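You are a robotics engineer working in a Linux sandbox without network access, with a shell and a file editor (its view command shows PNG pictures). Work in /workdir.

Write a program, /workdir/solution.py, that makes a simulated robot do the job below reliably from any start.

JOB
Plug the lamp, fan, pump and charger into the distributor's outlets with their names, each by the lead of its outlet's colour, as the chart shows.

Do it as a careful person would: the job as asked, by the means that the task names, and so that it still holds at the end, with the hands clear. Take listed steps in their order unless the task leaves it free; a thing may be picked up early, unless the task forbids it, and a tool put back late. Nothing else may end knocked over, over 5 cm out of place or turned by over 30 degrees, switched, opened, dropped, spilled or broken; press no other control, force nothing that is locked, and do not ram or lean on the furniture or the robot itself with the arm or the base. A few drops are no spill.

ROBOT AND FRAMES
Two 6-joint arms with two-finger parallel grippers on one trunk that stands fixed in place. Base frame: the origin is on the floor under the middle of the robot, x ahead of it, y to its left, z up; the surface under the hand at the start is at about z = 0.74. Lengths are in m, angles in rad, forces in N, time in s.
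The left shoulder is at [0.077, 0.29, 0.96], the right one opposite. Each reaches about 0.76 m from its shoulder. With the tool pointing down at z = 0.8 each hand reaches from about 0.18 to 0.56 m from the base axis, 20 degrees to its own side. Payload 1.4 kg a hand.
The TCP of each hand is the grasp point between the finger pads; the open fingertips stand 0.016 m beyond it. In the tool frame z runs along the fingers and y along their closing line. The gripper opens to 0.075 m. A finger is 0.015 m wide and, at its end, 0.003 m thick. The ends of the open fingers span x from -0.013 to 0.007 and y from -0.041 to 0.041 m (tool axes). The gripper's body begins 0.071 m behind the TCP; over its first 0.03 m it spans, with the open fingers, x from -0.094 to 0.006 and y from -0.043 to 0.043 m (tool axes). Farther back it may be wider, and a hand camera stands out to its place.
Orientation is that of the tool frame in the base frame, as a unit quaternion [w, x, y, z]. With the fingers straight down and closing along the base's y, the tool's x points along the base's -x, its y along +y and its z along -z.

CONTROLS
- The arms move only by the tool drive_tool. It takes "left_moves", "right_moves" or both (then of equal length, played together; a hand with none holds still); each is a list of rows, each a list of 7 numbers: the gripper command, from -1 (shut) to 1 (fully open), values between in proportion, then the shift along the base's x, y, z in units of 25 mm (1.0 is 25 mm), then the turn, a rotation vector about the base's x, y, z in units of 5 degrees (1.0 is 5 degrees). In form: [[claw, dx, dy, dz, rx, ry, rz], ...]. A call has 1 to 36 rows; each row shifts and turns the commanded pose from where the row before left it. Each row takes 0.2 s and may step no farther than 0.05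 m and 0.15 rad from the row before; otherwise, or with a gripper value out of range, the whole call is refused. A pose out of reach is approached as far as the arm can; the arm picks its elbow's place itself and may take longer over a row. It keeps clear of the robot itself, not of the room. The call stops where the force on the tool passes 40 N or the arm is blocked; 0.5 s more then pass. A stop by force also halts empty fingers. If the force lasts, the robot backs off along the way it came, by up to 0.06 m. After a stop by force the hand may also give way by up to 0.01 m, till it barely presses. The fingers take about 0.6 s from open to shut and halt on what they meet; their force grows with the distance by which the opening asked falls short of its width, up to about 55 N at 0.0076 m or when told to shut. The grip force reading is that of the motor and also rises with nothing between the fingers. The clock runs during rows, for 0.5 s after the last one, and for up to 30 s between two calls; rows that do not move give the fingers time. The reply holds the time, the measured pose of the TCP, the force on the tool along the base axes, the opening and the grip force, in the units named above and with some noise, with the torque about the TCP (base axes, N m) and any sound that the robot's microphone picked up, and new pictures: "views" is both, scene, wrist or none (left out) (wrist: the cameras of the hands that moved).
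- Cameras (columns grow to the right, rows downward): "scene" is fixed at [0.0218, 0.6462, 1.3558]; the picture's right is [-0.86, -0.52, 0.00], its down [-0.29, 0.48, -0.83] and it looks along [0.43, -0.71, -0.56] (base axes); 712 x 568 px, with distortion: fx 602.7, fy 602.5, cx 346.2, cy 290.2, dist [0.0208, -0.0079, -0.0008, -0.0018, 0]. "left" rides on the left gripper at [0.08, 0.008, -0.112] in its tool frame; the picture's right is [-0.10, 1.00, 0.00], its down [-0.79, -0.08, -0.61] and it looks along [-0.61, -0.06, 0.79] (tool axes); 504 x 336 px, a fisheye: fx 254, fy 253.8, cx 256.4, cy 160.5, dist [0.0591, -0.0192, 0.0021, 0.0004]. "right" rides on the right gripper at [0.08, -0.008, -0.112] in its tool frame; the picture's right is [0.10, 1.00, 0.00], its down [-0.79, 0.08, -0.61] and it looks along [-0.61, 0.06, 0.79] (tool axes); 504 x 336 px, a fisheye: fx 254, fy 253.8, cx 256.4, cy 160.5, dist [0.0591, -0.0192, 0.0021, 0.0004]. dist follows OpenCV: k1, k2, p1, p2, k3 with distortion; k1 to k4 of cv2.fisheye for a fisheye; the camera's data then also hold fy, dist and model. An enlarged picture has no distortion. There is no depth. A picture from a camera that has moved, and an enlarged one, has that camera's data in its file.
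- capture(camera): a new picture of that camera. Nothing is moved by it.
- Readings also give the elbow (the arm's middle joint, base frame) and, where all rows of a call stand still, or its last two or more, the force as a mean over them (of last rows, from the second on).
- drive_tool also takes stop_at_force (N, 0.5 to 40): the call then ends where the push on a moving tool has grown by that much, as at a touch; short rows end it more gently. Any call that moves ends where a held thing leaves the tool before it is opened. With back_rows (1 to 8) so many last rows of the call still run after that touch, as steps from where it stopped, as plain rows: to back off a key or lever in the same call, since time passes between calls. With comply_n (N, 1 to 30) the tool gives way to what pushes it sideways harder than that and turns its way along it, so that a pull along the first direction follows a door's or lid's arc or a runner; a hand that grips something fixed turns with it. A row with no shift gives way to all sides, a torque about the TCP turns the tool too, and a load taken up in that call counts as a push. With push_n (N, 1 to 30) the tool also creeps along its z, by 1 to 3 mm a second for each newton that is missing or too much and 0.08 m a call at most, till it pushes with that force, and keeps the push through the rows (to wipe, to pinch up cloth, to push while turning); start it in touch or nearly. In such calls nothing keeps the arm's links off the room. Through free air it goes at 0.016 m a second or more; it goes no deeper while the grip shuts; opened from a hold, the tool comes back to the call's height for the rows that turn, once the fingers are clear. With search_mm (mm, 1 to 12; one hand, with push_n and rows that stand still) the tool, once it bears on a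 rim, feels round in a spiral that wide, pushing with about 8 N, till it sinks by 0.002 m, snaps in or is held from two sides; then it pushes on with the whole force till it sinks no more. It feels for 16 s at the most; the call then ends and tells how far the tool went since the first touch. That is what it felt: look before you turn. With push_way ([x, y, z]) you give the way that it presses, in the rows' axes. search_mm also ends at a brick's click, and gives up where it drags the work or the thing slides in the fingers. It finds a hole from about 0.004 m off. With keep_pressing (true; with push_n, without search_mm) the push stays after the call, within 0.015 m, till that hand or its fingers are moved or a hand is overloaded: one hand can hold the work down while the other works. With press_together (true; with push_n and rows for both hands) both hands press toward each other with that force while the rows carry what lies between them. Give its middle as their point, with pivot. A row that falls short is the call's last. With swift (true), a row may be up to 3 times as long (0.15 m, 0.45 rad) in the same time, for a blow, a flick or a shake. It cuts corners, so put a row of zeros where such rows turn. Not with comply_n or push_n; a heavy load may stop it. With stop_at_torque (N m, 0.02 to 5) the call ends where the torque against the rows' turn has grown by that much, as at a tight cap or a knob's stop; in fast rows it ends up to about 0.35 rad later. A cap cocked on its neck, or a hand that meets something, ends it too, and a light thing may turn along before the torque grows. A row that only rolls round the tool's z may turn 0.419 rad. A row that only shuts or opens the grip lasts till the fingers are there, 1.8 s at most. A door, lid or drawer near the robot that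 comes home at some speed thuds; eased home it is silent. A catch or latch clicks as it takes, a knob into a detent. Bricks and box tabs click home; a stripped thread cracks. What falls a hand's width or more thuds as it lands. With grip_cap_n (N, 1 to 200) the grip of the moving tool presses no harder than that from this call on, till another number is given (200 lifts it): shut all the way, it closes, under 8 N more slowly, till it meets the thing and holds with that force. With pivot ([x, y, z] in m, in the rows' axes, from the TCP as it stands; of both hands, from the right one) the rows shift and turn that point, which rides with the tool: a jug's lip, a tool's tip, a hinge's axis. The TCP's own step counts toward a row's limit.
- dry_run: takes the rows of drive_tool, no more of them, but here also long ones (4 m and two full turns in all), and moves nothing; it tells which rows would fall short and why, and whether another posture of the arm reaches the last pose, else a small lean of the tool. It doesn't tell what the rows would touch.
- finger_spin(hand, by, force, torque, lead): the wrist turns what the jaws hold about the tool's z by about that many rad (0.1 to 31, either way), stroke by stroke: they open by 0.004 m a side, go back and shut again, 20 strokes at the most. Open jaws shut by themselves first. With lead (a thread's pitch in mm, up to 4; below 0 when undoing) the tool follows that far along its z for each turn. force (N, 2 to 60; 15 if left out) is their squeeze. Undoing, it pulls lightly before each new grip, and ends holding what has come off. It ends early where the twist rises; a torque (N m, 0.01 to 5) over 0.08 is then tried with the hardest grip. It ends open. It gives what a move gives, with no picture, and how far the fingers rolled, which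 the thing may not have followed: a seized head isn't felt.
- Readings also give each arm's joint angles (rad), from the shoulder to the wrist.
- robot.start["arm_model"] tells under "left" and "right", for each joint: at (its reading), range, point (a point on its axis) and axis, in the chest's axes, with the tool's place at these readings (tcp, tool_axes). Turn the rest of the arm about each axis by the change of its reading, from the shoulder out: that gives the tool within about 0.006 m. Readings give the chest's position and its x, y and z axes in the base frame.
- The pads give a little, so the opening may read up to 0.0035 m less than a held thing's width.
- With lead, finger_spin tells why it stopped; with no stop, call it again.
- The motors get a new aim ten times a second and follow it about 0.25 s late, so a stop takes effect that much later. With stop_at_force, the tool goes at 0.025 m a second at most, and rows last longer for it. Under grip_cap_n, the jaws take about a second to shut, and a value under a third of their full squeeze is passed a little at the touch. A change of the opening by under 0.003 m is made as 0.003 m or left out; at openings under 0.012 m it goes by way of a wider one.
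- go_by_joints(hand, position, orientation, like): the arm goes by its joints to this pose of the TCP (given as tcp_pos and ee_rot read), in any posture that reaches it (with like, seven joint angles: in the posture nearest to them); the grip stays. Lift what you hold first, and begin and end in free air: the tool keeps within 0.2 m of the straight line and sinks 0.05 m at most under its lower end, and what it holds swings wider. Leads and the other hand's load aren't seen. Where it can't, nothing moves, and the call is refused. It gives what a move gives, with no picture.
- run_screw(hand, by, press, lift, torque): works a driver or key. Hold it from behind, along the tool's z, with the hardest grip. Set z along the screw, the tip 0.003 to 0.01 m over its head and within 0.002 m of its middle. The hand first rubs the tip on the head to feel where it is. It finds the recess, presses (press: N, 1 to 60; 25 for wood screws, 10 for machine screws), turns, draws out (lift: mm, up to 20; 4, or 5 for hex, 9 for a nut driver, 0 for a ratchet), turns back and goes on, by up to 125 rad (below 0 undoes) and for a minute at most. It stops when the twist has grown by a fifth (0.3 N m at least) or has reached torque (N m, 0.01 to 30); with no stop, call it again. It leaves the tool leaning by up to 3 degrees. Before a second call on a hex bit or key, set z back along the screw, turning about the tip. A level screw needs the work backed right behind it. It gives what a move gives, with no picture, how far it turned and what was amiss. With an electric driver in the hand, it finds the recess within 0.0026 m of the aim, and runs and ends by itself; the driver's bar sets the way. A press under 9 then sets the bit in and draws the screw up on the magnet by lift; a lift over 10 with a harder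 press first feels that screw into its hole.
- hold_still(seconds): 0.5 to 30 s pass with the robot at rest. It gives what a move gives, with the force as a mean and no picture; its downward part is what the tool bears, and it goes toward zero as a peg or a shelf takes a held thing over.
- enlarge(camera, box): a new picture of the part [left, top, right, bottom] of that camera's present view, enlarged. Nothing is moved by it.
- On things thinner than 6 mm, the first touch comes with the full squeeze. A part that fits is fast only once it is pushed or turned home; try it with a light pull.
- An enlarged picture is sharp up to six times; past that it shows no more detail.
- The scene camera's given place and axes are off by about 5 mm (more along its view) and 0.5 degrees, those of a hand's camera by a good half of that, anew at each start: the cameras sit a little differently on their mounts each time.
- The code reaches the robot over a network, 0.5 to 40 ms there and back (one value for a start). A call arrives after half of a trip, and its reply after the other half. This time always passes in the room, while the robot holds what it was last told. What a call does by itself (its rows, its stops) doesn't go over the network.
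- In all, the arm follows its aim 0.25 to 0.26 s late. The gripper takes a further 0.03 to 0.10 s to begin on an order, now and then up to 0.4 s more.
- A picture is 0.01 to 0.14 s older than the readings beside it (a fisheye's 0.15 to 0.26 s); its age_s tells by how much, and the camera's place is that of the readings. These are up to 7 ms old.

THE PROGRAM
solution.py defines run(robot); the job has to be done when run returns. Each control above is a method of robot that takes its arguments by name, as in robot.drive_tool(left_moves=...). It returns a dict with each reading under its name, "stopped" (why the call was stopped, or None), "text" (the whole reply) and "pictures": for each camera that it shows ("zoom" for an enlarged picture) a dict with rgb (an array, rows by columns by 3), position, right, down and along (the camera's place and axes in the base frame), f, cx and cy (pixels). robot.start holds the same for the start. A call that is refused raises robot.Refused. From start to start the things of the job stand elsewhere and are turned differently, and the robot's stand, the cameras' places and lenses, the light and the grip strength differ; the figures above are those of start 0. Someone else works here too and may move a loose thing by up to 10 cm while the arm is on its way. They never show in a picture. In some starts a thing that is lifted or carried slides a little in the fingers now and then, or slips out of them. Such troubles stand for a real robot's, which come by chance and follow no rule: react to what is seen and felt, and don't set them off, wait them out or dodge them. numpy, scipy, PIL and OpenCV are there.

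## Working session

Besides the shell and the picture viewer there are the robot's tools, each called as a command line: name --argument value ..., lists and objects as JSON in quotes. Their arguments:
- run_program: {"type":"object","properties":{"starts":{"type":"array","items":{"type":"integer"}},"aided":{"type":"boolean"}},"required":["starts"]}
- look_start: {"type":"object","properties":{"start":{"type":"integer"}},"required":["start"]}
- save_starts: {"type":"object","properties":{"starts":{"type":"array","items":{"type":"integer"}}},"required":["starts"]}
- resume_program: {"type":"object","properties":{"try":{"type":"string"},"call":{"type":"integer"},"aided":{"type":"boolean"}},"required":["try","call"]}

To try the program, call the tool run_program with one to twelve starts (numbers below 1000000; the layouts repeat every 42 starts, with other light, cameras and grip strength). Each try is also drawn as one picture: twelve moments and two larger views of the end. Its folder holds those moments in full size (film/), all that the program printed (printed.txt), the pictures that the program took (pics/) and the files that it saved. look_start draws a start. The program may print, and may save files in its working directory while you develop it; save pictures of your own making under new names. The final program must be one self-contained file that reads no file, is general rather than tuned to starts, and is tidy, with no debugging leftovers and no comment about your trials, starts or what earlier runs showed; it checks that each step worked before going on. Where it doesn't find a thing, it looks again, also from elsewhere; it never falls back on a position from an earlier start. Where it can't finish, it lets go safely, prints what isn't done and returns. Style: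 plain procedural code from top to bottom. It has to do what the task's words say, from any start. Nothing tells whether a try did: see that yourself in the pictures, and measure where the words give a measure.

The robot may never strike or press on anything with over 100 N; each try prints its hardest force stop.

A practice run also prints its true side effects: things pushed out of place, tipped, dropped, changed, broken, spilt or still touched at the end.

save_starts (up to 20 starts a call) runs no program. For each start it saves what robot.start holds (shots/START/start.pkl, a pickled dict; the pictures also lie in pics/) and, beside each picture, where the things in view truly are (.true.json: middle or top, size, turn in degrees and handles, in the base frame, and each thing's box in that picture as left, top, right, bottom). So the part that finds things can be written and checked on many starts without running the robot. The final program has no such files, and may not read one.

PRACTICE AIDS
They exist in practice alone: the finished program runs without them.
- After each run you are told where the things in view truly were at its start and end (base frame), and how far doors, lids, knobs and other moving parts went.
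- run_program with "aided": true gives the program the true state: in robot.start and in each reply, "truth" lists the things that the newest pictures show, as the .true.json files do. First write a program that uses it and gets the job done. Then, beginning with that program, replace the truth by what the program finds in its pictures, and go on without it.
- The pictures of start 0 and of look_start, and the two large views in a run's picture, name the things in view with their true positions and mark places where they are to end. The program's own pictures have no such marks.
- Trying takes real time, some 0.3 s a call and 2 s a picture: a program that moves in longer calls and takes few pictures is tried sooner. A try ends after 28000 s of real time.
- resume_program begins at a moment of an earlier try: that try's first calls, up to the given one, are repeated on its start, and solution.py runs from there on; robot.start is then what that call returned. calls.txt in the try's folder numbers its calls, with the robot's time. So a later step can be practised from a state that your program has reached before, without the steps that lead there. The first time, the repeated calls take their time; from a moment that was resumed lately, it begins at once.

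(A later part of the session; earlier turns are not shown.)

```bash
cd /workdir && cat src/f_plan.py
```

```text
# ---------------------------------------------------------------- choosing what to do next

def grasp_pose(plug, style):
    """The tool's pose with its fingertips on both sides of the plug or of its lead."""
    pitch = -np.arcsin(plug[2, 0]) * (abs(plug[2, 0]) > 0.2)
    rot = (turn([0, 0, heading_of(plug)]) @ turn([0, pitch, 0]) @ turn([style["roll"], 0, 0])
           @ tool_pose([0, 0, 0], style["twist"], style["lean"])[:3, :3])
    return frame(rot, apply(plug, [style["along"], 0, 0]) - [0, 0, GRIP_DEPTH] - rot @ FINGERTIP)


def least_opening(style):
    return 0.0204 + 0.024 * abs(np.sin(style["twist"])) + 0.012 * abs(style["roll"])


def by_lead(style):
    return style["along"] < -0.02


def style_cost(style):
    return (2 * abs(np.sin(style["twist"])) + 2 * abs(style["lean"] - USUAL["lean"]) + 2.5 * abs(style["roll"])
            + (np.cos(style["twist"]) < 0) - 40 * style["along"] * by_lead(style))


def styles(twists, leans, rolls, alongs):
    return sorted((dict(zip(USUAL, values)) for values in itertools.product(twists, leans, rolls, alongs)), key=style_cost)


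def can_grasp(job, hand, plug, style):
    tool = grasp_pose(plug, style)
    return (not collides(job, tool, least_opening(style) + 0.004, 0.003)
            and all(posture(job, hand, shifted(tool, z=z), True) is not None for z in (0, HOVER)))


def hold_for(lean):
    """A plug's pose in the tool's axes when it is taken for plugging in."""
    return inverse(grasp_pose(np.eye(4), dict(USUAL, lean=lean)))


def before(socket, held, x, y=0.0, z=0.0):
    """The tool's pose that puts the held plug's middle at x on the socket's axis."""
    return shifted(seated_pose(socket), x + BODY_FRONT, y, z) @ inverse(held)


def joint_give(job, hand, joints, held):
    """How far each joint's aim has to lead it for the pin to push into a socket with one newton."""
    pose, jacobian = forward(job[hand], joints)
    way = job["bench"][0, :3]
    return jacobian.T @ np.r_[np.cross(pose[:3, :3] @ apply(held, [PIN_TIP, 0, 0]), way), way] / STIFFNESS


def can_insert(job, hand, socket, held, planning=False):
    seated = before(socket, held, -BODY_FRONT)
    joints = posture(job, hand, seated, planning, ease=0.055)
    if (joints is None or collides(job, seated, 0.014, 0.004 if planning else -0.003)
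            or posture(job, hand, before(socket, held, STAND_OFF, z=0.05), planning) is None):
        return False
    pushing = joints + (26 if planning else 20) * joint_give(job, hand, joints, held)
    return bool(((pushing > job[hand]["range"][:, 0]) & (pushing < job[hand]["range"][:, 1])).all())


def roll_for(job, hand, socket, held, planning=False):
    """The least roll about the round pin with which the hand can push a plug into the socket, or None."""
    return next((roll for roll in (0, 0.2, -0.2, 0.4, -0.4, 0.55, -0.55)
                 if can_insert(job, hand, dict(socket, roll=roll), held, planning)), None)


def ways_in(job):
    """The hands, leans and rolls with which each open socket can be reached."""
    ways = [{"hand": hand, "socket": socket, "lean": lean, "roll": roll_for(job, hand, socket, hold_for(lean), True)}
            for socket in job["sockets"] if not socket["done"] for hand in HANDS for lean in (0.45, 0.55, 0.35)]
    return [way for way in ways if way["roll"] is not None]


def tight_ways(job):
    """The ways in on which, by the robot's own check, an arm comes too near its body."""
    for hand in HANDS:
        park(job, hand)
    return [(way["socket"]["y"], way["hand"], way["lean"]) for way in ways_in(job) if not rehearse(job, way["hand"], [
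        before(dict(way["socket"], roll=way["roll"]), hold_for(way["lean"]), x, z=z)
        for x, z in ((STAND_OFF, 0.05), (STAND_OFF, 0), (-BODY_FRONT, 0))])]


def clutter(views, pose, xs, ys):
    """How much of a patch of the table, given in a pose's own axes, lies under leads."""
    flat = level_pose([*pose[:2, 3], 0.004], heading_of(pose))
    points = apply(flat, [[[x, y, 0] for x in xs for y in ys]])
    return max(float(sample(maps, project(pic, pic["camera"], points)).max(2).mean()) for pic, maps in views)


def buries(job, colour, loose):
    """How far this lead, once plugged in, would lie across the other loose leads; most of all near their plugs."""
    left, right = sorted(s["y"] for s in job["sockets"] if s["colour"] == colour)
    arc, behind = np.linspace(0, np.pi, 40), np.linspace(0, 0.2, 21)
    lead = np.stack([-0.03 - 0.15 * abs(np.sin(arc)) ** 0.7, (left + right) / 2 + (left - right) / 2 * np.cos(arc)], 1)
    cords = [apply(p["pose"], np.outer(-behind, [1, 0, 0]))[:, :2] for p in loose if p["colour"] != colour]
    return sum((ramp(np.linalg.norm(cord[:, None] - lead, axis=2).min(1), 0.05, 0.015) * (1 - behind / 0.2) ** 2).max()
               for cord in cords)


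def mate_cost(job, plug, mate, socket):
    """What speaks against this first end: the lead gets a twist, or the other end is left among the boxes.

    A lead stays untwisted if its two plugs keep their sides and the one with the longer way goes first.
    """
    side = 1 if socket["y"] == max(s["y"] for s in open_sockets(job, plug["colour"])) else -1
    crossed = side * apply(inverse(plug["pose"]), mate["pose"][:3, 3])[1] > 0
    passing = ramp(side * mate["pose"][1, 0], 0.2, 0.7)
    return crossed + 1.5 * passing + 60 * max(mate["pose"][0, 3] + 0.03, 0) + 0.7 * ramp(mate["pose"][0, 3], -0.09, -0.03)


def direct_moves(job, plug, mate, ways):
    """The ways to take a plug straight to a socket, each with its cost."""
    moves, found = [], {}
    for way in ways:
        hand, socket, lean = way["hand"], way["socket"], way["lean"]
        if socket["colour"] != plug["colour"]:
            continue
        if (hand, lean) not in found:
            found[hand, lean] = next((style for style in styles((0, 0.2, -0.2, 0.4, -0.4), [lean], (0, 0.3, -0.3), [USUAL["along"]])
                                      if can_grasp(job, hand, plug["pose"], style)), None)
        style = found[hand, lean]
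        if style:
            cost = (style_cost(style) + 2 * abs(way["roll"]) + 0.5 * abs(socket["y"] - 0.25 * job[hand]["side"])
                    + 2 * ((socket["y"], hand, lean) in job["tight"]) + (mate_cost(job, plug, mate, socket) if mate else 0)
                    + sum(0.25 * (failure[0] == hand) + 0.35 * (failure == (hand, lean)) for failure in socket["failures"][-3:]))
            moves.append({"cost": cost, "hand": hand, "plug": plug, "style": style, "socket": socket, "roll": way["roll"]})
    return moves


def relay_moves(job, plug, pics):
    """The ways to pick a plug up, by its body or by its lead, only to lay it down better; each with its cost."""
    leans, twists, rolls = (0.45, 0.15, -0.2), np.array([0, 0.3, -0.3]), (0, 0.3, -0.3, 0.5, -0.5)
    alongs = [x for x in (-0.032, -0.05) if any(colour_share(pic, plug["colour"], plug["pose"], x, 0.008, 0.008) > 0.3 for pic in pics)]
    kinds = (styles(twists, leans, rolls, [USUAL["along"]]), styles(np.pi + twists, leans, rolls, [0]),
             styles(np.r_[twists, np.pi + twists], leans, rolls[:3], alongs))
    moves = []
    for hand, kind in itertools.product(HANDS, kinds):
        style = next((style for style in kind if can_grasp(job, hand, plug["pose"], style)), None)
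        if style:
            moves.append({"cost": 2.2 + 0.5 * style_cost(style) + abs(plug["pose"][1, 3] - 0.25 * job[hand]["side"]),
                          "hand": hand, "plug": plug, "style": style, "socket": None})
    return moves


def haul_moves(job, colour, pics):
    """The way to take a lead by its cord, as far as can be from its seated end, so as to draw a lost plug out."""
    anchor, views = anchor_of(job, colour), [(pic, np.delete(pic["maps"][..., :4], colour, 2)) for pic in pics]

    def cost(stretch):
        crowded = clutter(views, stretch["pose"], np.arange(-0.01, 0.011, 0.002), np.arange(-0.014, 0.015, 0.002))
        return 3 * crowded + len(misses_at(job, colour, stretch["pose"])) - 10 * distance(stretch["pose"], anchor)

    for stretch in sorted((stretch for pic in pics for stretch in find_cord(job, pic, colour)), key=cost):
        for hand, style in itertools.product(HANDS, styles([0], (0.45, 0.15), [0], [0])):
            if distance(stretch["pose"], anchor) > 0.12 and can_grasp(job, hand, stretch["pose"], style):
                return [{"cost": cost(stretch), "hand": hand, "plug": stretch, "style": style, "socket": None}]
    return []


def alike(a, b):
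    return (a["hand"] == b["hand"] and by_lead(a["style"]) == by_lead(b["style"])
            and abs(a["style"]["twist"] - b["style"]["twist"]) < 1)


def choose_move(job, loose, pics):
    """The cheapest move: a lead that is begun comes first, and so does a plug that lies free and is plain to see."""
    moves, ways = [], ways_in(job)
    for colour in lost_colours(job, loose):
        hauls = sum(miss["plug"]["cord"] and miss["plug"]["colour"] == colour for miss in job["misses"])
        moves += [dict(move, cost=1.5 * hauls - 0.5) for move in haul_moves(job, colour, pics)]
    for plug in loose:
        mate = next((p for p in loose if p is not plug and p["colour"] == plug["colour"]), None)
        views = [(pic, without(pic, [plug["pose"]])) for pic in pics]
        crowded = clutter(views, plug["pose"], np.arange(-0.016, 0.006, 0.002), np.r_[0.011:0.02:0.002, -0.019:-0.01:0.002])
        misses = misses_at(job, plug["colour"], plug["pose"])
        cost = 3 * crowded + 2 * (1 - plug["shown"]) + 3 * ramp(plug["fit"], 0.55, 0.3) + 0.5 * len(misses)
        cost += 2.5 * buries(job, plug["colour"], loose) if len(open_sockets(job, plug["colour"])) == 2 else -4
        direct = direct_moves(job, plug, mate, ways)
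        for move in direct + (relay_moves(job, plug, pics) if misses or not direct else []):
            moves.append(dict(move, cost=move["cost"] + cost + 1.5 * sum(alike(move, miss) for miss in misses)))
    return min(moves, key=lambda move: move["cost"], default=None)


def spot_cost(job, plug, spot):
    """For a plug: near its socket and turned so that its cord lies easy. For a cord: far from where it lay."""
    anchor, moved = anchor_of(job, plug["colour"]), distance(spot, plug["pose"])
    if plug["cord"]:
        return np.inf if distance(spot, anchor) > distance(plug["pose"], anchor) else 8 * abs(moved - 0.2)
    if anchor is not None and not 0.1 < distance(spot, anchor) < 0.3:
        return np.inf
    easy = 0 if anchor is None else 0.8 * np.sign(spot[1, 3] - anchor[1, 3])
    return (3 * min(abs(spot[1, 3] - socket["y"]) for socket in open_sockets(job, plug["colour"])) + 0.5 * moved
            + 0.4 * abs(heading_of(spot) - easy) + len(misses_at(job, plug["colour"], spot)))


def choose_spot(job, move, loose, pics):
    """A free place to lay down what is held, from which a hand can take the plug to a socket."""
    plug, hand = move["plug"], move["hand"]
    ways = [way for way in ways_in(job) if way["socket"]["colour"] == plug["colour"] and way["lean"] == USUAL["lean"]]
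    takers = {way["hand"] for way in ways if abs(way["roll"]) == min(abs(w["roll"]) for w in ways)}
    views = [(pic, without(pic, [plug["pose"]])) for pic in pics]
    headings = np.arange(-4, 5) * 0.4 + heading_of(plug["pose"]) * plug["cord"]
    spots = []
    for x, y, heading in itertools.product((-0.08, -0.11, -0.14), np.arange(-0.33, 0.34, 0.03), headings):
        spot = level_pose([x, y, HALF_WIDTH], heading)
        cost = spot_cost(job, plug, spot) + 3 * abs(x + 0.11)
        if cost < np.inf and all(distance(spot, other_plug["pose"]) > 0.055 for other_plug in loose if other_plug is not plug):
            spots.append((cost + 6 * clutter(views, spot, np.arange(-0.03, 0.031, 0.005), np.arange(-0.028, 0.03, 0.004)), spot))
    fallback = None
    for _, spot in sorted(spots, key=lambda item: item[0]):
        if can_grasp(job, hand, spot, move["style"]):
            nearby = [nudged(spot, np.array([0, 0, 0.25, 0, 0.02, 0]) * side) for side in (-1, 1)]
            if plug["cord"] or any(all(can_grasp(job, taker, pose, USUAL) for pose in nearby) for taker in takers):
                return spot
            if fallback is None or abs(spot[1, 3]) + abs(heading_of(spot)) < abs(fallback[1, 3]) + abs(heading_of(fallback)):
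                fallback = spot
    return fallback
```

```bash
cd /workdir && cat src/g_handle.py src/h_main.py src/z_debug.py
```

```text
# ---------------------------------------------------------------- picking plugs up and laying them down

def around(pose, reach):
    return apply(pose, [[x, y, 0] for x in (-reach, reach) for y in (-reach, reach)])


def sight_loose(job, hand, plug):
    """Looks closely at a plug or cord on the table. Gives it as now seen (None if it is gone), the picture and the hand's error."""
    pose = plug["pose"]
    zoom, error = look(job, hand, around(pose, 0.036))
    found = [p for p in (find_cord if plug["cord"] else find_plugs)(job, zoom, plug["colour"], pose) if p["fit"] > 0.35]
    seen = max(found, key=lambda p: p["fit"] - 20 * distance(p["pose"], pose) + p["cord"] * p["pose"][:3, 0] @ pose[:3, 0],
               default=None)
    job["close_ups"] = [p for p in job["close_ups"] if distance(p["pose"], pose) > 0.012]
    if seen and not seen["cord"]:
        job["close_ups"].append(seen)
    log(job, f"   close-up {brief(seen['pose']) + ' fit %.2f' % seen['fit'] if seen else None} {true_plug(job, plug)}")
    return seen, zoom, error


def choose_grip(job, move, plug, pic):
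    """The grasp and opening that keep the fingers off other leads. A crowded or missed plug is taken higher up."""
    views, grips, style = [(pic, without(pic, [plug["pose"]]))], [], move["style"]
    for slide, opening, aside in itertools.product((0, -0.003, 0.004), (0.036, 0.03, 0.025, 0.021), (0, -0.003, 0.003)):
        tool = grasp_pose(plug["pose"], dict(style, along=style["along"] + slide))
        tool = shifted(tool, *(np.cross([0, 0, 1], plug["pose"][:3, 0]) * aside - tool[:3, 1] * job[move["hand"]]["middle"]))
        if opening - 2 * abs(aside) < least_opening(style) or collides(job, tool, opening, 0):
            continue
        xs = np.arange(-0.009, 0.0091, 0.0015) + style["along"] + slide
        swept = sum(clutter(views, plug["pose"], xs, side * np.arange(0.009, opening / 2 + side * aside + 0.005, 0.001))
                    * (opening / 2 + side * aside - 0.004) for side in (-1, 1))
        cost = swept + 0.03 * abs(slide) + 0.03 * abs(least_opening(style) + 0.009 - opening) + 0.05 * abs(aside)
        grips.append((cost, swept, opening, tool))
    if not grips:
        return None, None
    _, swept, opening, tool = min(grips, key=lambda grip: grip[0])
    higher = ((swept > 0.001) + len(misses_at(job, plug["colour"], plug["pose"])) // 2) % 2 and not (plug["cord"] or by_lead(style))
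    log(job, f"   grip swept {swept * 1e3:.1f} opening {opening} higher {higher}")
    return shifted(tool, z=0.004 * higher), opening


def close_on(job, hand, tool, error):
    """Lowers the open fingers to the tool pose and shuts them. Tells whether they got there."""
    if not settle(job, hand, reading_for(job, shifted(tool, z=0.018), error), 0.001):
        return False
    for share in (1, 0.8):
        miss = difference(reading_for(job, tool, error), read_pose(job, hand))
        if np.linalg.norm(miss[3:]) > 0.0035 and not glide(job, hand, nudged(job[hand]["command"], share * miss), 0.008, rest=1):
            return False
    log(job, f"   down miss {np.round(difference(reading_for(job, tool, error), read_pose(job, hand))[3:] * 1e3, 1)}")
    set_opening(job, hand, 0)
    drive(job, hand, [], rest=4)
    log(job, f"   shut {job['reply'][hand + '_grip_width']}")
    return True


def let_go(job, hand, opening=0.026, back=0.0, **options):
    """Opens the fingers a little and draws the hand up."""
    set_opening(job, hand, opening)
    drive(job, hand, [], rest=3)
    start = job[hand]["command"]
    rise = max(TABLE_Z + 0.11 - read_pose(job, hand)[2, 3], 0.03)
    glide(job, hand, start @ level_pose([-0.01, 0, -0.028], 0), 0.012, rest=0)
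    glide(job, hand, shifted(start, *(-back * job["bench"][0, :2]), rise), 0.025, **options)


def pick(job, move):
    """Takes the plug off the table. Gives its expected pose in the tool's axes, or None with the hand empty."""
    hand, plug = move["hand"], move["plug"]
    set_opening(job, hand, 0.03)
    if not travel(job, hand, shifted(grasp_pose(plug["pose"], move["style"]), z=HOVER), views="wrist"):
        return None
    for height in (0.03, None):
        seen, zoom, error = sight_loose(job, hand, plug)
        tool, opening = choose_grip(job, move, seen, zoom) if seen else (None, None)
        if tool is None or seen["pose"][:3, 0] @ plug["pose"][:3, 0] < 0.7 or posture(job, hand, tool) is None:
            glide(job, hand, shifted(job[hand]["command"], z=0.04), rest=0)
            return None
        plug = seen
        set_opening(job, hand, opening)
        if height:
            miss = difference(reading_for(job, shifted(tool, z=height), error), read_pose(job, hand))
            glide(job, hand, nudged(job[hand]["command"], miss), 0.015, views="wrist")
    job["close_ups"] = [p for p in job["close_ups"] if p is not plug]
    if close_on(job, hand, tool, error) and holds(job, hand, cord=not move["socket"]):
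        tool = true_pose(job, hand, error)
        over_the_boxes = 0.07 * ramp(plug["pose"][0, 3], -0.05, -0.02)
        glide(job, hand, shifted(job[hand]["command"], z=HOVER + 0.01 + over_the_boxes), 0.015, rest=0)
    if not holds(job, hand, cord=not move["socket"]):
        let_go(job, hand, opening)
        return None
    return inverse(tool) @ plug["pose"]


def lay_down(job, move, spot):
    """Lays the held plug on the table and lets go; with no spot, or none within reach, where it was taken."""
    hand = move["hand"]
    for place in ([] if spot is None else [spot]) + [move["plug"]["pose"]]:
        tool = grasp_pose(place, move["style"])
        if holds(job, hand, cord=True) and carry(job, move, place, shifted(tool, z=HOVER), views="wrist"):
            goal = reading_for(job, shifted(tool, z=0.002), look(job, hand)[1])
            glide(job, hand, nudged(job[hand]["command"], difference(goal, read_pose(job, hand))), 0.012)
            break
    let_go(job, hand, 0.03)


# ---------------------------------------------------------------- plugging in

def squared(held, middle):
    """The pose in the tool's axes that a plug takes between shut fingers."""
    along = held[:3, 0] * [1, 0, 1] / np.linalg.norm(held[[0, 2], 0])
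    return frame(np.array([along, [0, 1, 0], np.cross(along, [0, 1, 0])]).T, [held[0, 3], middle, held[2, 3]])


def sight_held(job, hand, socket, held, too_far):
    """Looks at the plug in the fingers, whose pin was last felt to be so much less far ahead than it looked.

    Gives the plug's pose in the tool's axes (None if it is not there) and the hand's error.
    """
    plug = true_pose(job, hand, present_error(job, hand)) @ held
    zoom, error = look(job, hand, np.r_[around(plug, 0.028), [[0.02, socket["y"], TOP_Z]]])
    tool = true_pose(job, hand, error)
    expected = tool @ squared(held, job[hand]["middle"])
    ray = sight_line(zoom, expected)
    pose, share = fit_held(zoom, socket["colour"], shifted(expected, *(-too_far * ray / ray[0])))
    log(job, f"   held {brief(pose)} share {share:.2f} change {np.round(difference(inverse(expected) @ pose, np.eye(4)) * [57, 57, 57, 1e3, 1e3, 1e3], 1)} {true_plug(job, dict(colour=socket['colour'], pose=pose))}")
    if share < 0.4 or colour_share(zoom, socket["colour"], pose) < 0.4:
        return None, error
    held = inverse(tool) @ pose
    job[hand]["middle"] = held[1, 3]
    return held, error


def advance(job, hand, aim, held):
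    """How far the pin reads beyond where the aim puts it, along the socket."""
    pin = apply(held, [PIN_TIP, 0, 0])
    return job["bench"][0, :3] @ (apply(read_pose(job, hand), pin) - apply(aim, pin))


def press(job, hand, aim, slack, held, forces):
    """Pushes the pin along the socket with these forces in turn, the soft joints led so that the plug stays level."""
    arm = job[hand]
    level = shifted(aim, *(job["bench"][0, :3] * advance(job, hand, aim, held)))
    joints = solve_joints(arm, level, read_joints(job, hand))
    give = joint_give(job, hand, joints, held)
    drive(job, hand, [nudged(forward(arm, joints + force * give)[0], slack) for force in forces], rest=1)
    log(job, f"   press {max(forces)}->{forces[-1]} depth {advance(job, hand, aim, held) * 1e3:.1f} off {np.round(difference(read_pose(job, hand), aim) * [57, 57, 57, 1e3, 1e3, 1e3], 1)} F {job['reply'][hand + '_force']} snap {'snap' in job['reply']['text']}")
    return advance(job, hand, aim, held)


def push_home(job, hand, aim, slack, held, peaks):
    """Pushes harder each time until the plug snaps in, and eases off. Tells whether it snapped, and how deep it sits."""
    for peak in peaks:
        press(job, hand, aim, slack, held, [*np.linspace(12, peak, 4), peak, *np.linspace(peak - 5, 4, 4)])
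        snapped, stopped = "snap" in job["reply"]["text"], job["reply"]["stopped"]
        if stopped and advance(job, hand, aim, held) < -0.005:
            return False, -np.inf
        if stopped:
            press(job, hand, aim, slack, held, [4, 8, 10, 6])
        if snapped or not holds(job, hand):
            break
    return snapped, press(job, hand, aim, slack, held, [2, 0])


def enter(job, hand, socket, held, error, offset):
    """Brings the pin to the socket, feels whether it sinks in, and if so pushes it home.

    Tells whether it is in and, if it met the socket's rim, how much later than expected.
    """
    arm = job[hand]
    if not settle(job, hand, reading_for(job, before(socket, held, -0.037, *offset), error), 0.001, 0.01):
        return False, 0
    error = look(job, hand, around(seated_pose(socket), 0.03))[1]
    slack = None
    for x in (-0.034, -0.031, -0.029, -0.026, -0.023):
        goal = reading_for(job, before(socket, held, x, *offset), error)
        if x > -0.028:
            glide(job, hand, shifted(arm["command"], *(job["bench"][0, :3] * 0.003)), rest=1)
        else:
            glide(job, hand, nudged(arm["command"], 0.8 * difference(goal, read_pose(job, hand))), rest=1)
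            slack = difference(arm["command"], read_pose(job, hand))
        log(job, f"   near {x} miss {np.round(difference(read_pose(job, hand), goal) * [57, 57, 57, 1e3, 1e3, 1e3], 1)}")
    aim = reading_for(job, before(socket, held, -PIN_TIP, *offset), error)
    touch = press(job, hand, aim, slack, held, [1, 2])
    press(job, hand, aim, slack, held, [3.5, 5])
    depth = press(job, hand, aim, slack, held, [7, 9])
    if depth - touch < 0.0033:
        press(job, hand, aim, slack, held, [5, 2, 0])
        return False, np.clip(touch - 0.0015, -0.006, 0.008)
    snapped, depth = push_home(job, hand, aim, slack, held, (24, 28, 31))
    return snapped or depth - touch > 0.006, 0


def insert(job, move, held):
    """Carries the plug to the socket and pushes it in. Tells whether it went in; if not, it is held clear or lost."""
    hand, socket = move["hand"], move["socket"]
    held = squared(held, job[hand]["middle"])
    above = before(socket, held, STAND_OFF, z=0.05)
    if not carry(job, move, above @ held, above, rest=0):
        return False
    error, too_far = present_error(job, hand), 0
    for offset in ((0, 0), (0, 0), (0, 0.0025), (0, -0.0025), (0.002, 0.001), (-0.002, 0.001)):
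        settle(job, hand, reading_for(job, before(socket, held, STAND_OFF), error), 0.01, 0.012)
        if not holds(job, hand):
            return False
        held, error = sight_held(job, hand, socket, held, too_far)
        if held is None or not can_insert(job, hand, socket, held):
            log(job, f"   CANNOT insert {held is None}")
            break
        went_in, too_far = enter(job, hand, socket, held, error, offset)
        if went_in:
            return True
    glide(job, hand, shifted(job[hand]["command"], *(-0.03 * job["bench"][0, :3])), 0.012, rest=0)
    glide(job, hand, shifted(job[hand]["command"], z=0.05), rest=0)
    return False


def sight_socket(job, hand, socket):
    """Looks closely at a socket. Gives the pose of the plug that sits in it, or None, and the hand's error."""
    zoom, error = look(job, hand, around(seated_pose(socket), 0.03))
    fits = [fit_plug(zoom, socket["colour"], shifted(seated_pose(socket), x=out), [0.3, 0.02, 0.02, 0.003, 0.0004, 0.0004])
            for out in (0, -0.005)]
    pose, share = max(fits, key=lambda fit: fit[1])
    log(job, f"   socket {socket['y']} {brief(pose)} share {share:.2f} fill {colour_share(zoom, socket['colour'], pose):.2f} {true_plug(job, dict(colour=socket['colour'], pose=pose))}")
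    if share < 0.45:
        pose = seated_pose(socket)
    return (pose if colour_share(zoom, socket["colour"], pose) > (0.5 if share >= 0.45 else 0.85) else None), error


def confirm(job, hand, socket):
    """With the hand above the socket: sees whether its plug is in, and presses once more on one that stands out."""
    plug, error = sight_socket(job, hand, socket)
    if plug is None or plug[0, 3] > -BODY_FRONT - 0.0013:
        return plug is not None
    log(job, "   REPRESS")
    held = squared(hold_for(USUAL["lean"]), job[hand]["middle"])
    tool = before(socket, held, plug[0, 3])
    set_opening(job, hand, 0.026)
    settle(job, hand, reading_for(job, shifted(tool, z=0.04), error), 0.003)
    if close_on(job, hand, tool, error) and holds(job, hand):
        aim = read_pose(job, hand)
        push_home(job, hand, aim, difference(job[hand]["command"], aim), held, [24])
    let_go(job, hand, back=0.03, views="wrist")
    plug = sight_socket(job, hand, socket)[0]
    return plug is not None and plug[0, 3] > -BODY_FRONT - 0.004


# ---------------------------------------------------------------- the job

def make_move(job, move, loose, pics):
    """Picks a plug up, then plugs it in or lays it down. Tells whether it could be picked up."""
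    hand, socket = move["hand"], move["socket"]
    log(job, f"MOVE {hand} {COLOURS[move['plug']['colour']]}{'-CORD' * move['plug']['cord']} {brief(move['plug']['pose'])} -> {socket and socket['y']} style {np.round(list(move['style'].values()), 3).tolist()} roll {move.get('roll')} cost {move['cost']:.2f}")
    held = pick(job, move)
    if held is not None and socket:
        socket["roll"] = move["roll"]
        if insert(job, move, held):
            let_go(job, hand, back=0.03, views="wrist")
            socket["done"] = confirm(job, hand, socket)
        if socket["done"]:
            return True
        socket["failures"].append((hand, move["style"]["lean"]))
    job["misses"].append(move)
    if held is not None:
        spot = choose_spot(job, move, loose, pics) if holds(job, hand, cord=True) else None
        log(job, f"   spot {spot is not None and brief(spot)}")
        lay_down(job, move, spot)
    return held is not None


def check_sockets(job):
    """Looks at every socket once more, since handling one lead can tug at another."""
    for socket in sorted(job["sockets"], key=lambda s: s["y"]):
        held = hold_for(USUAL["lean"])
        rolls = [(abs(roll), abs(socket["y"] - 0.25 * job[hand]["side"]), hand, roll)
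                 for hand in HANDS if (roll := roll_for(job, hand, socket, held)) is not None]
        if rolls:
            hand, roll = min(rolls)[2:]
            set_opening(job, hand, 0.026)
            if travel(job, hand, before(dict(socket, roll=roll), held, -0.046, z=0.065), views="wrist"):
                socket["done"] = confirm(job, hand, socket)


def plug_in_all(job):
    job["tight"] = tight_ways(job)
    log(job, f"TIGHT {job['tight']}")
    for _ in range(45):
        loose, pics = survey(job)
        move = choose_move(job, loose, pics)
        fruitless = move is None or not make_move(job, move, loose, pics)
        job["setbacks"] += fruitless
        if all(socket["done"] for socket in job["sockets"]) or (fruitless and job["setbacks"] % 8 == 0):
            check_sockets(job)
        if all(socket["done"] for socket in job["sockets"]) or job["setbacks"] >= MOST_SETBACKS:
            return


def run(robot):
    job = {"robot": robot, "reply": robot.start, "bench": shifted(np.eye(4), -1, 0, -TABLE_Z),
           "sockets": [], "misses": [], "close_ups": [], "setbacks": 0}
    job.update({hand: arm_from_start(robot.start, hand) for hand in HANDS})
    if not (find_station(job) and read_labels(job)):
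        print("Not done: the distributor and the labels could not be made out, so nothing is plugged in.")
    else:
        plug_in_all(job)
    for hand in HANDS:
        park(job, hand)
    for socket in job["sockets"]:
        if not socket["done"]:
            print(f"Not done: the {COLOURS[socket['colour']]} lead is not plugged into its {socket['kind']}.")


import pickle, time, os, traceback
SHOTS = []
def true_plugs(job):
    return [t for t in job["reply"].get("truth") or [] if "plug" in t["name"]]
def log(job, what, level=1):
    if isinstance(what, str):
        if not what: return
        with open("log.txt", "a") as f:
            f.write(f"{job['reply']['time']:6.1f} {what}\n")
        return
    if isinstance(what, list):
        keep = []
        for p in what:
            q = {k: v for k, v in p.items() if k not in ("maps", "rgb")}
            q["png"] = cv2.imencode(".png", p["rgb"])[1]
            keep.append(q)
        with open("log.pkl", "ab") as f:
            pickle.dump(dict(time=job["reply"]["time"], pics=keep, truth=job["reply"].get("truth"), bench=job["bench"],
                             sockets=[dict(s) for s in job.get("sockets", [])],
                             reply={k: v for k, v in job["reply"].items() if k not in ("pictures", "truth")}), f)
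def brief(p):
    return f"({p[0,3]*1e3:.1f},{p[1,3]*1e3:.1f},{p[2,3]*1e3:.1f} h{np.degrees(heading_of(p)):.1f} p{np.degrees(np.arcsin(p[2,0])):.1f})"
def true_plug(job, plug):
    ts = [t for t in job["reply"].get("truth") or [] if t["name"] == COLOURS[plug["colour"]] + " plug"]
    if not ts: return ""
    t = min(ts, key=lambda t: np.linalg.norm(apply(job["bench"], t["centre"]) - plug["pose"][:3, 3]))
    return f"TRUE {t['centre']} yaw {t['yaw']} tilt {t.get('tilt')}"
MOST_SETBACKS = 9
_plug_in_all = plug_in_all
def plug_in_all(job):
    if job["robot"].start["time"] > 1:
        check_sockets(job)
    _plug_in_all(job)
_hoist = hoist
def hoist(job, hand):
    ok = _hoist(job, hand)
    cv2.imwrite(f"hoist_{int(job['reply']['time']):04d}.jpg", job["robot"].capture(camera="scene")["pictures"]["scene"]["rgb"][..., ::-1])
    return ok
```

```bash
cd /workdir && cat t28.py; echo ------; cat t32.py; echo ------; cat dev.py; echo -----; cat m.sh s.sh; echo ----; cat t27.py; echo; cat t30.py
```

```text
# order in which the leads would be taken (geometry only), and the hoist height
import dev,sys
from dev import *
LAY=pickle.load(open('layouts.pkl','rb'))
L=load('015_start1'); socks=L[20]['sockets']
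for s in range(int(sys.argv[1]),42,2):
    b,plugs=LAY[s]; st=pickle.load(open(f'shots/{s}/start.pkl','rb'))
    job=fake_job(s,dict(reply=st,bench=b,sockets=[dict(k,done=False,failures=[],roll=0) for k in socks]))
    ways=ways_in(job); best={}
    loose=[dict(colour=COLOURS.index(n),pose=P,cord=False) for n,P in plugs]
    for c in range(4):
        Q=sorted([q for q in loose if q['colour']==c],key=lambda q:-q['pose'][0,3]); M=[]
        for i,q in enumerate(Q):
            d=direct_moves(job,q,Q[1-i] if len(Q)>1 else None,ways)
            M+=[dict(m,i=i) for m in d or relay_moves(job,q,[])]
        if M: best[c]=min(M,key=lambda m:m['cost'])
    out=[]
    while best:
        c=min(best,key=lambda c:best[c]['cost']+2.5*buries(job,c,loose)); m=best.pop(c)
        tool=grasp_pose(m['plug']['pose'],m['style'])
        top=hoisted(job,m['hand'],tool); top=0 if top is None else top[2,3]
        far=m['socket'] and m['socket']['y']==(0.29,-0.17,-0.02,-0.06)[c]
        out.append(f"{COLOURS[c][0]}:{m['hand'][0]}{'io'[m['i']]}{'REL' if not m['socket'] else 'far' if far else 'NEAR'} b{buries(job,c,loose):.1f} h{top*100:.0f},")
        loose=[q for q in loose if q['colour']!=c]
    print(s,' '.join(out),flush=True)
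------
import sys,dev
from dev import *
ims=[]; GOT=[]
dev.job=None
dev.log=lambda job,w,l=1: GOT.append(w)
for run in sorted(glob.glob('runs/022_*')):
    for e in load(run[5:]):
        if 'places' not in e['pics'][0]: continue
        p=dec(e['pics'][0]); im=bgr(p); P=p['places']; t0=time.time()
        places,plan=plan_of(p,np.repeat(P.mean(0)[:2],2)+[-0.09,0.09,-0.09,0.09],0.001); txt=''
        for top,under in itertools.permutations(range(4),2):
            GOT.clear()
            if lies_across(np.ascontiguousarray(plan[...,top]),np.ascontiguousarray(plan[...,under])): txt+=f' {COLOURS[top][0]}/{COLOURS[under][0]}'
            for at,score in GOT:
                score=score.copy()
                while score.max()>0.3:
                    i=score.argmax(); c=project(p,p['camera'],places[at[i,1],at[i,0]]).astype(int)
                    cv2.circle(im,tuple(c),14,((0,255,255),(255,160,0),(80,80,255),(0,255,0))[top],1); cv2.putText(im,f'{score[i]:.1f}',(c[0]-10,c[1]+28),0,0.4,(255,255,255))
                    score[np.linalg.norm(at-at[i],axis=1)<14]=0
        im=cv2.resize(im,(336,336))
        cv2.putText(im,run[14:]+txt+f' {time.time()-t0:.1f}s',(3,14),0,0.5,(255,255,255),1); ims.append(im)
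mont(ims,5,'v/a.png')
------
import sys,pickle,glob,numpy as np,cv2,time
for f in sorted(glob.glob('/workdir/src/[a-h]_*.py')): exec(open(f).read(),globals())
from mont import mont
def log(job,what,level=1):
    if isinstance(what,str) and level<=LEVEL: print(what)
LEVEL=1
def load(run):
    out=[]
    with open(f'/workdir/runs/{run}/log.pkl','rb') as f:
        while True:
            try: out.append(pickle.load(f))
            except EOFError: break
    return out
def dec(p):
    q=dict(p); q['rgb']=cv2.imdecode(p['png'],1); q['maps']=colour_maps(q['rgb'],q.get('model')!='fisheye'); return q
def bgr(p,k=1): return cv2.resize(np.ascontiguousarray(p['rgb'][...,::-1]),None,fx=k,fy=k)
def drawplug(p,P,im,k=1,col=(255,0,255)):
    pts=plug_outline(p,P)[0]
    for a in project(p,p['camera'],apply(P,np.r_[pts,[[0.027,0,0]]])): cv2.circle(im,(int((a[0]+.5)*k),int((a[1]+.5)*k)),1,col,-1)
    return im
def truth_plugs(e):
    out=[]
    for t in e['truth'] or []:
        if 'plug' in t['name']:
            out.append((t['name'].split()[0],e['bench']@level_pose(t['centre'],np.radians(t['yaw']+90)),t.get('tilt')))
    return out
def brief(p):
    return f"({p[0,3]*1e3:.1f},{p[1,3]*1e3:.1f},{p[2,3]*1e3:.1f} h{np.degrees(heading_of(p)):.1f} p{np.degrees(np.arcsin(p[2,0])):.1f})"
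def true_plug(job,plug): return ''
def fake_job(start,e):
    st=pickle.load(open(f'/workdir/shots/{start%42}/start.pkl','rb'))
    job=dict(reply=e['reply'],bench=e['bench'],sockets=[dict({'roll':0},**k) for k in e['sockets']],misses=[],close_ups=[],setbacks=0,tight=[],edges=bench_edges([0,1,2,3]))
    job.update({h:arm_from_start(st,h) for h in HANDS}); return job
-----
#!/bin/bash
# moves and troubles only
for r in "$@"; do echo "== $r"; grep -E "MOVE|spot|STOP|SETTLE|RESYNC|CATCH|HIGH|REACH|TIGHT|CANNOT|REPRESS|press 5->0|shut 0\.0(0|$|1[4-9]|2)|close-up None|snap False.*XX|press (28|31)|labels|ERROR" /workdir/runs/$r/log.txt | sed -E 's/ TRUE.*//; s/ off \[[^]]*\]//; s/0\.45, 0\.0, -0\.008\]/]/; s/\[0\.0, \]//; s/([0-9]+)\.[0-9]+( h| p|,[-0-9])/\1\2/g; s/ +/ /g; s/ style//; s/ roll (0|None) / /; s/ p[-0-9.]*\)/)/; s/MOVE //; s/ \[\[.*//; s/: stopped in row/ row/; s/; the commanded.*//; s/ cost / c/' | cut -c1-140; done
#!/bin/bash
# compact log
grep -v "score\|locate\|near -\|press [259]->\|press 2->0\|grip swept 0.0\|down miss\|shut 0.01[23]\|press 24.0.*True\|press 10->" /workdir/runs/$1/log.txt | sed -E 's/ TRUE.*//; s/ off \[[^]]*\]//; s/,1.00\)/)/g; s/0\.45, 0\.0, -0\.008\]/]/; s/\[0\.0, \]//; s/([0-9]+)\.[0-9]([,) ])/\1\2/g; s/ +/ /g; s/ style//; s/ roll (0|None) / /; s/ fill 1.00//; s/ p-?0\)/)/; s/ change.*//' | cut -c1-${2:-160}
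----
# survey pictures before each move of a run
import dev,sys,re
from dev import *
for k,run in enumerate(sys.argv[1:]):
    L=load(run); ims=[]
    for line in open(f'runs/{run}/log.txt'):
        if ' MOVE ' in line:
            t=float(line.split()[0]); es=[e for e in L if e['time']<=t+0.05 and len(e['pics'])==1][-2:]
            cell=0.0015
            xs,ys=np.meshgrid(np.arange(0.03,-0.27,-cell),np.arange(0.46,-0.41,-cell),indexing='ij')
            P=np.stack([xs,ys,np.full_like(xs,0.008)],-1); out=np.zeros(xs.shape+(3,),np.uint8)
            es=sorted(es,key=lambda e:e['pics'][0]['camera'][1,3])
            for e,m in zip(es,(ys<0.0,ys>=0.0)):
                p=e['pics'][0]; im=sample(bgr(dec(p)),project(p,p['camera'],P)); out[m]=im[m]
            cv2.putText(out,' '.join(line.split()[:4])+' '+line.split('->')[1].split()[0],(5,14),0,0.45,(255,255,255),1); ims.append(out)
    mont(ims[:15],3,f'v/{"abcdef"[k]}.png')

from dev import *
LAY=pickle.load(open('layouts.pkl','rb')); ims=[]
for s in range(42):
    b,plugs=LAY[s]; st=pickle.load(open(f'shots/{s}/start.pkl','rb'))
    cell=0.003
    xs,ys=np.meshgrid(np.arange(0.1,-0.27,-cell),np.arange(0.48,-0.41,-cell),indexing='ij')
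    im=np.full(xs.shape+(3,),60,np.uint8)
    px=lambda P:np.stack([(0.48-P[:,1])/cell,(0.1-P[:,0])/cell],1).astype(np.int32)
    cv2.rectangle(im,tuple(px(np.array([[0.1,0.09]]))[0]),tuple(px(np.array([[0,-0.09]]))[0]),(0,0,0),-1)
    for y in DEVICE_YS: cv2.rectangle(im,tuple(px(np.array([[0.1,y+.027]]))[0]),tuple(px(np.array([[0,y-.027]]))[0]),(0,0,0),-1)
    cv2.polylines(im,[px(np.array([[-.235,.5],[-.235,-.39],[.1,-.39]]))],False,(200,200,200))
    for c,col in zip(COLOURS,((0,220,255),(255,120,0),(0,0,255),(0,200,0))):
        Q=[P for n,P in plugs if n==c]
        if len(Q)==2:
            pts=np.array([apply(Q[0],[0,0,0]),apply(Q[0],[-.205,0,0]),(apply(Q[0],[-.228,0,0])+apply(Q[1],[-.228,0,0]))/2,apply(Q[1],[-.205,0,0]),apply(Q[1],[0,0,0])])
            cv2.polylines(im,[px(pts)],False,col,1)
        for P in Q: cv2.polylines(im,[px(apply(P,[[-.016,0,0],[.016,0,0]]))],False,col,4)
    cv2.putText(im,str(s),(3,14),0,0.5,(255,255,255),1); ims.append(im)
mont(ims,6,'v/a.png')
```

```bash
cd /workdir && rm -f v/*.png && python3 t30.py && (python3 t28.py 0 > /tmp/o0 & python3 t28.py 1 > /tmp/o1; wait; cat /tmp/o0 /tmp/o1 | sort -n)
```

```text
0 b:rifar b1.6 h32, g:lofar b0.2 h32, y:roNEAR b0.0 h32, r:lifar b0.0 h32,
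1 b:lifar b0.2 h32, g:lifar b0.0 h32, y:roNEAR b0.0 h32, r:rifar b0.0 h32,
2 r:rifar b0.0 h32, y:lofar b0.3 h32, b:rifar b0.0 h32, g:liREL b0.0 h32,
3 b:rifar b0.2 h32, y:roNEAR b0.0 h32, r:rifar b0.0 h32, g:loREL b0.0 h32,
4 r:rifar b0.0 h32, g:lofar b0.2 h32, y:lifar b0.5 h32, b:lifar b0.0 h32,
5 r:rifar b0.0 h32, b:rifar b1.1 h32, g:liREL b0.0 h32, y:riREL b0.0 h32,
6 r:rifar b0.2 h32, g:rofar b0.6 h32, y:lofar b1.5 h32, b:rifar b0.0 h32,
7 r:rifar b0.6 h32, y:lifar b0.9 h32, g:lifar b0.0 h32, b:lifar b0.0 h32,
8 b:lifar b0.7 h32, y:roNEAR b0.2 h32, r:rifar b0.0 h32, g:liREL b0.0 h32,
9 g:lifar b0.0 h32, r:rifar b1.0 h32, b:lifar b0.7 h32, y:riNEAR b0.0 h32,
10 g:loREL b0.4 h32, r:lifar b1.4 h32, b:lifar b0.2 h32, y:roNEAR b0.0 h32,
11 r:rifar b0.3 h32, g:rifar b0.4 h32, b:rifar b1.8 h32, y:rifar b0.0 h32,
12 r:rifar b0.2 h32, b:rifar b1.1 h32, g:lofar b0.1 h32, y:lifar b0.0 h32,
13 r:rifar b0.0 h32, g:rifar b0.8 h32, b:rifar b1.3 h32, y:riREL b0.0 h32,
14 r:lifar b0.2 h32, b:rifar b1.0 h32, g:lifar b0.0 h32, y:lofar b0.0 h32,
15 g:rifar b0.0 h32, b:lifar b0.3 h27, y:roNEAR b0.0 h32, r:rifar b0.0 h32,
16 g:lifar b0.0 h32, b:lifar b0.3 h32, y:roNEAR b0.0 h32, r:rifar b0.0 h32,
17 b:rifar b1.4 h32, g:lifar b0.2 h32, r:lifar b1.6 h32, y:roNEAR b0.0 h32,
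18 g:lifar b0.1 h32, r:rifar b0.1 h32, b:lifar b1.0 h32, y:lifar b0.0 h32,
19 b:rifar b0.7 h32, g:lifar b0.0 h32, y:roNEAR b0.0 h32, r:rifar b0.0 h32,
20 b:rifar b0.3 h32, g:lifar b0.0 h32, y:roNEAR b0.0 h0, r:rifar b0.0 h32,
21 r:rifar b0.2 h32, b:rifar b1.6 h32, y:lofar b0.0 h32, g:loNEAR b0.0 h32,
22 r:rifar b0.5 h32, y:rifar b0.9 h22, g:rifar b0.0 h32, b:rifar b0.0 h32,
23 r:rifar b0.0 h32, g:lifar b0.7 h32, b:rifar b1.1 h32, y:riREL b0.0 h32,
24 r:rifar b0.0 h32, g:lifar b0.8 h32, b:rifar b1.4 h32, y:riREL b0.0 h32,
25 g:lifar b0.0 h32, b:lifar b0.5 h32, y:roNEAR b0.0 h27, r:rifar b0.0 h32,
26 r:rifar b0.2 h32, g:rifar b0.5 h32, y:lifar b0.9 h32, b:lifar b0.0 h32,
27 g:lifar b0.1 h32, r:rifar b0.0 h32, b:lifar b0.7 h32, y:roNEAR b0.0 h32,
28 b:lifar b0.4 h32, g:lofar b0.0 h32, y:roNEAR b0.0 h32, r:rifar b0.0 h32,
29 b:rifar b0.2 h32, g:lifar b0.0 h32, y:roNEAR b0.0 h32, r:rifar b0.0 h32,
30 g:lifar b0.0 h32, r:rifar b0.8 h32, b:lifar b0.4 h32, y:riREL b0.0 h32,
31 g:lifar b0.0 h32, b:lifar b0.6 h32, y:roNEAR b0.0 h32, r:rifar b0.0 h32,
32 r:rifar b0.1 h32, g:lifar b1.2 h32, b:rifar b1.5 h32, y:lifar b0.0 h32,
33 r:rifar b0.0 h32, b:rifar b1.2 h32, g:lofar b0.0 h32, y:roNEAR b0.0 h32,
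34 r:rofar b0.1 h32, g:lifar b1.2 h32, b:rifar b1.7 h32, y:lifar b0.0 h32,
35 r:rifar b0.0 h32, g:lifar b0.1 h32, y:lofar b0.6 h32, b:rifar b0.0 h32,
36 r:rifar b0.1 h32, g:lifar b1.5 h32, b:rifar b1.6 h32, y:lofar b0.0 h32,
37 r:rifar b0.5 h32, g:lifar b0.2 h32, b:rifar b1.4 h32, y:lofar b0.0 h32,
38 g:lifar b0.4 h32, r:rifar b0.0 h27, b:lifar b1.2 h32, y:lifar b0.0 h32,
39 g:lifar b0.7 h32, b:rifar b2.2 h32, y:roNEAR b0.0 h32, r:lifar b0.0 h32,
40 r:rifar b0.2 h32, g:lifar b0.3 h32, y:lifar b1.5 h32, b:lifar b0.0 h32,
41 r:rifar b0.1 h32, g:lifar b0.2 h32, b:lifar b1.4 h32, y:roNEAR b0.0 h32,
```

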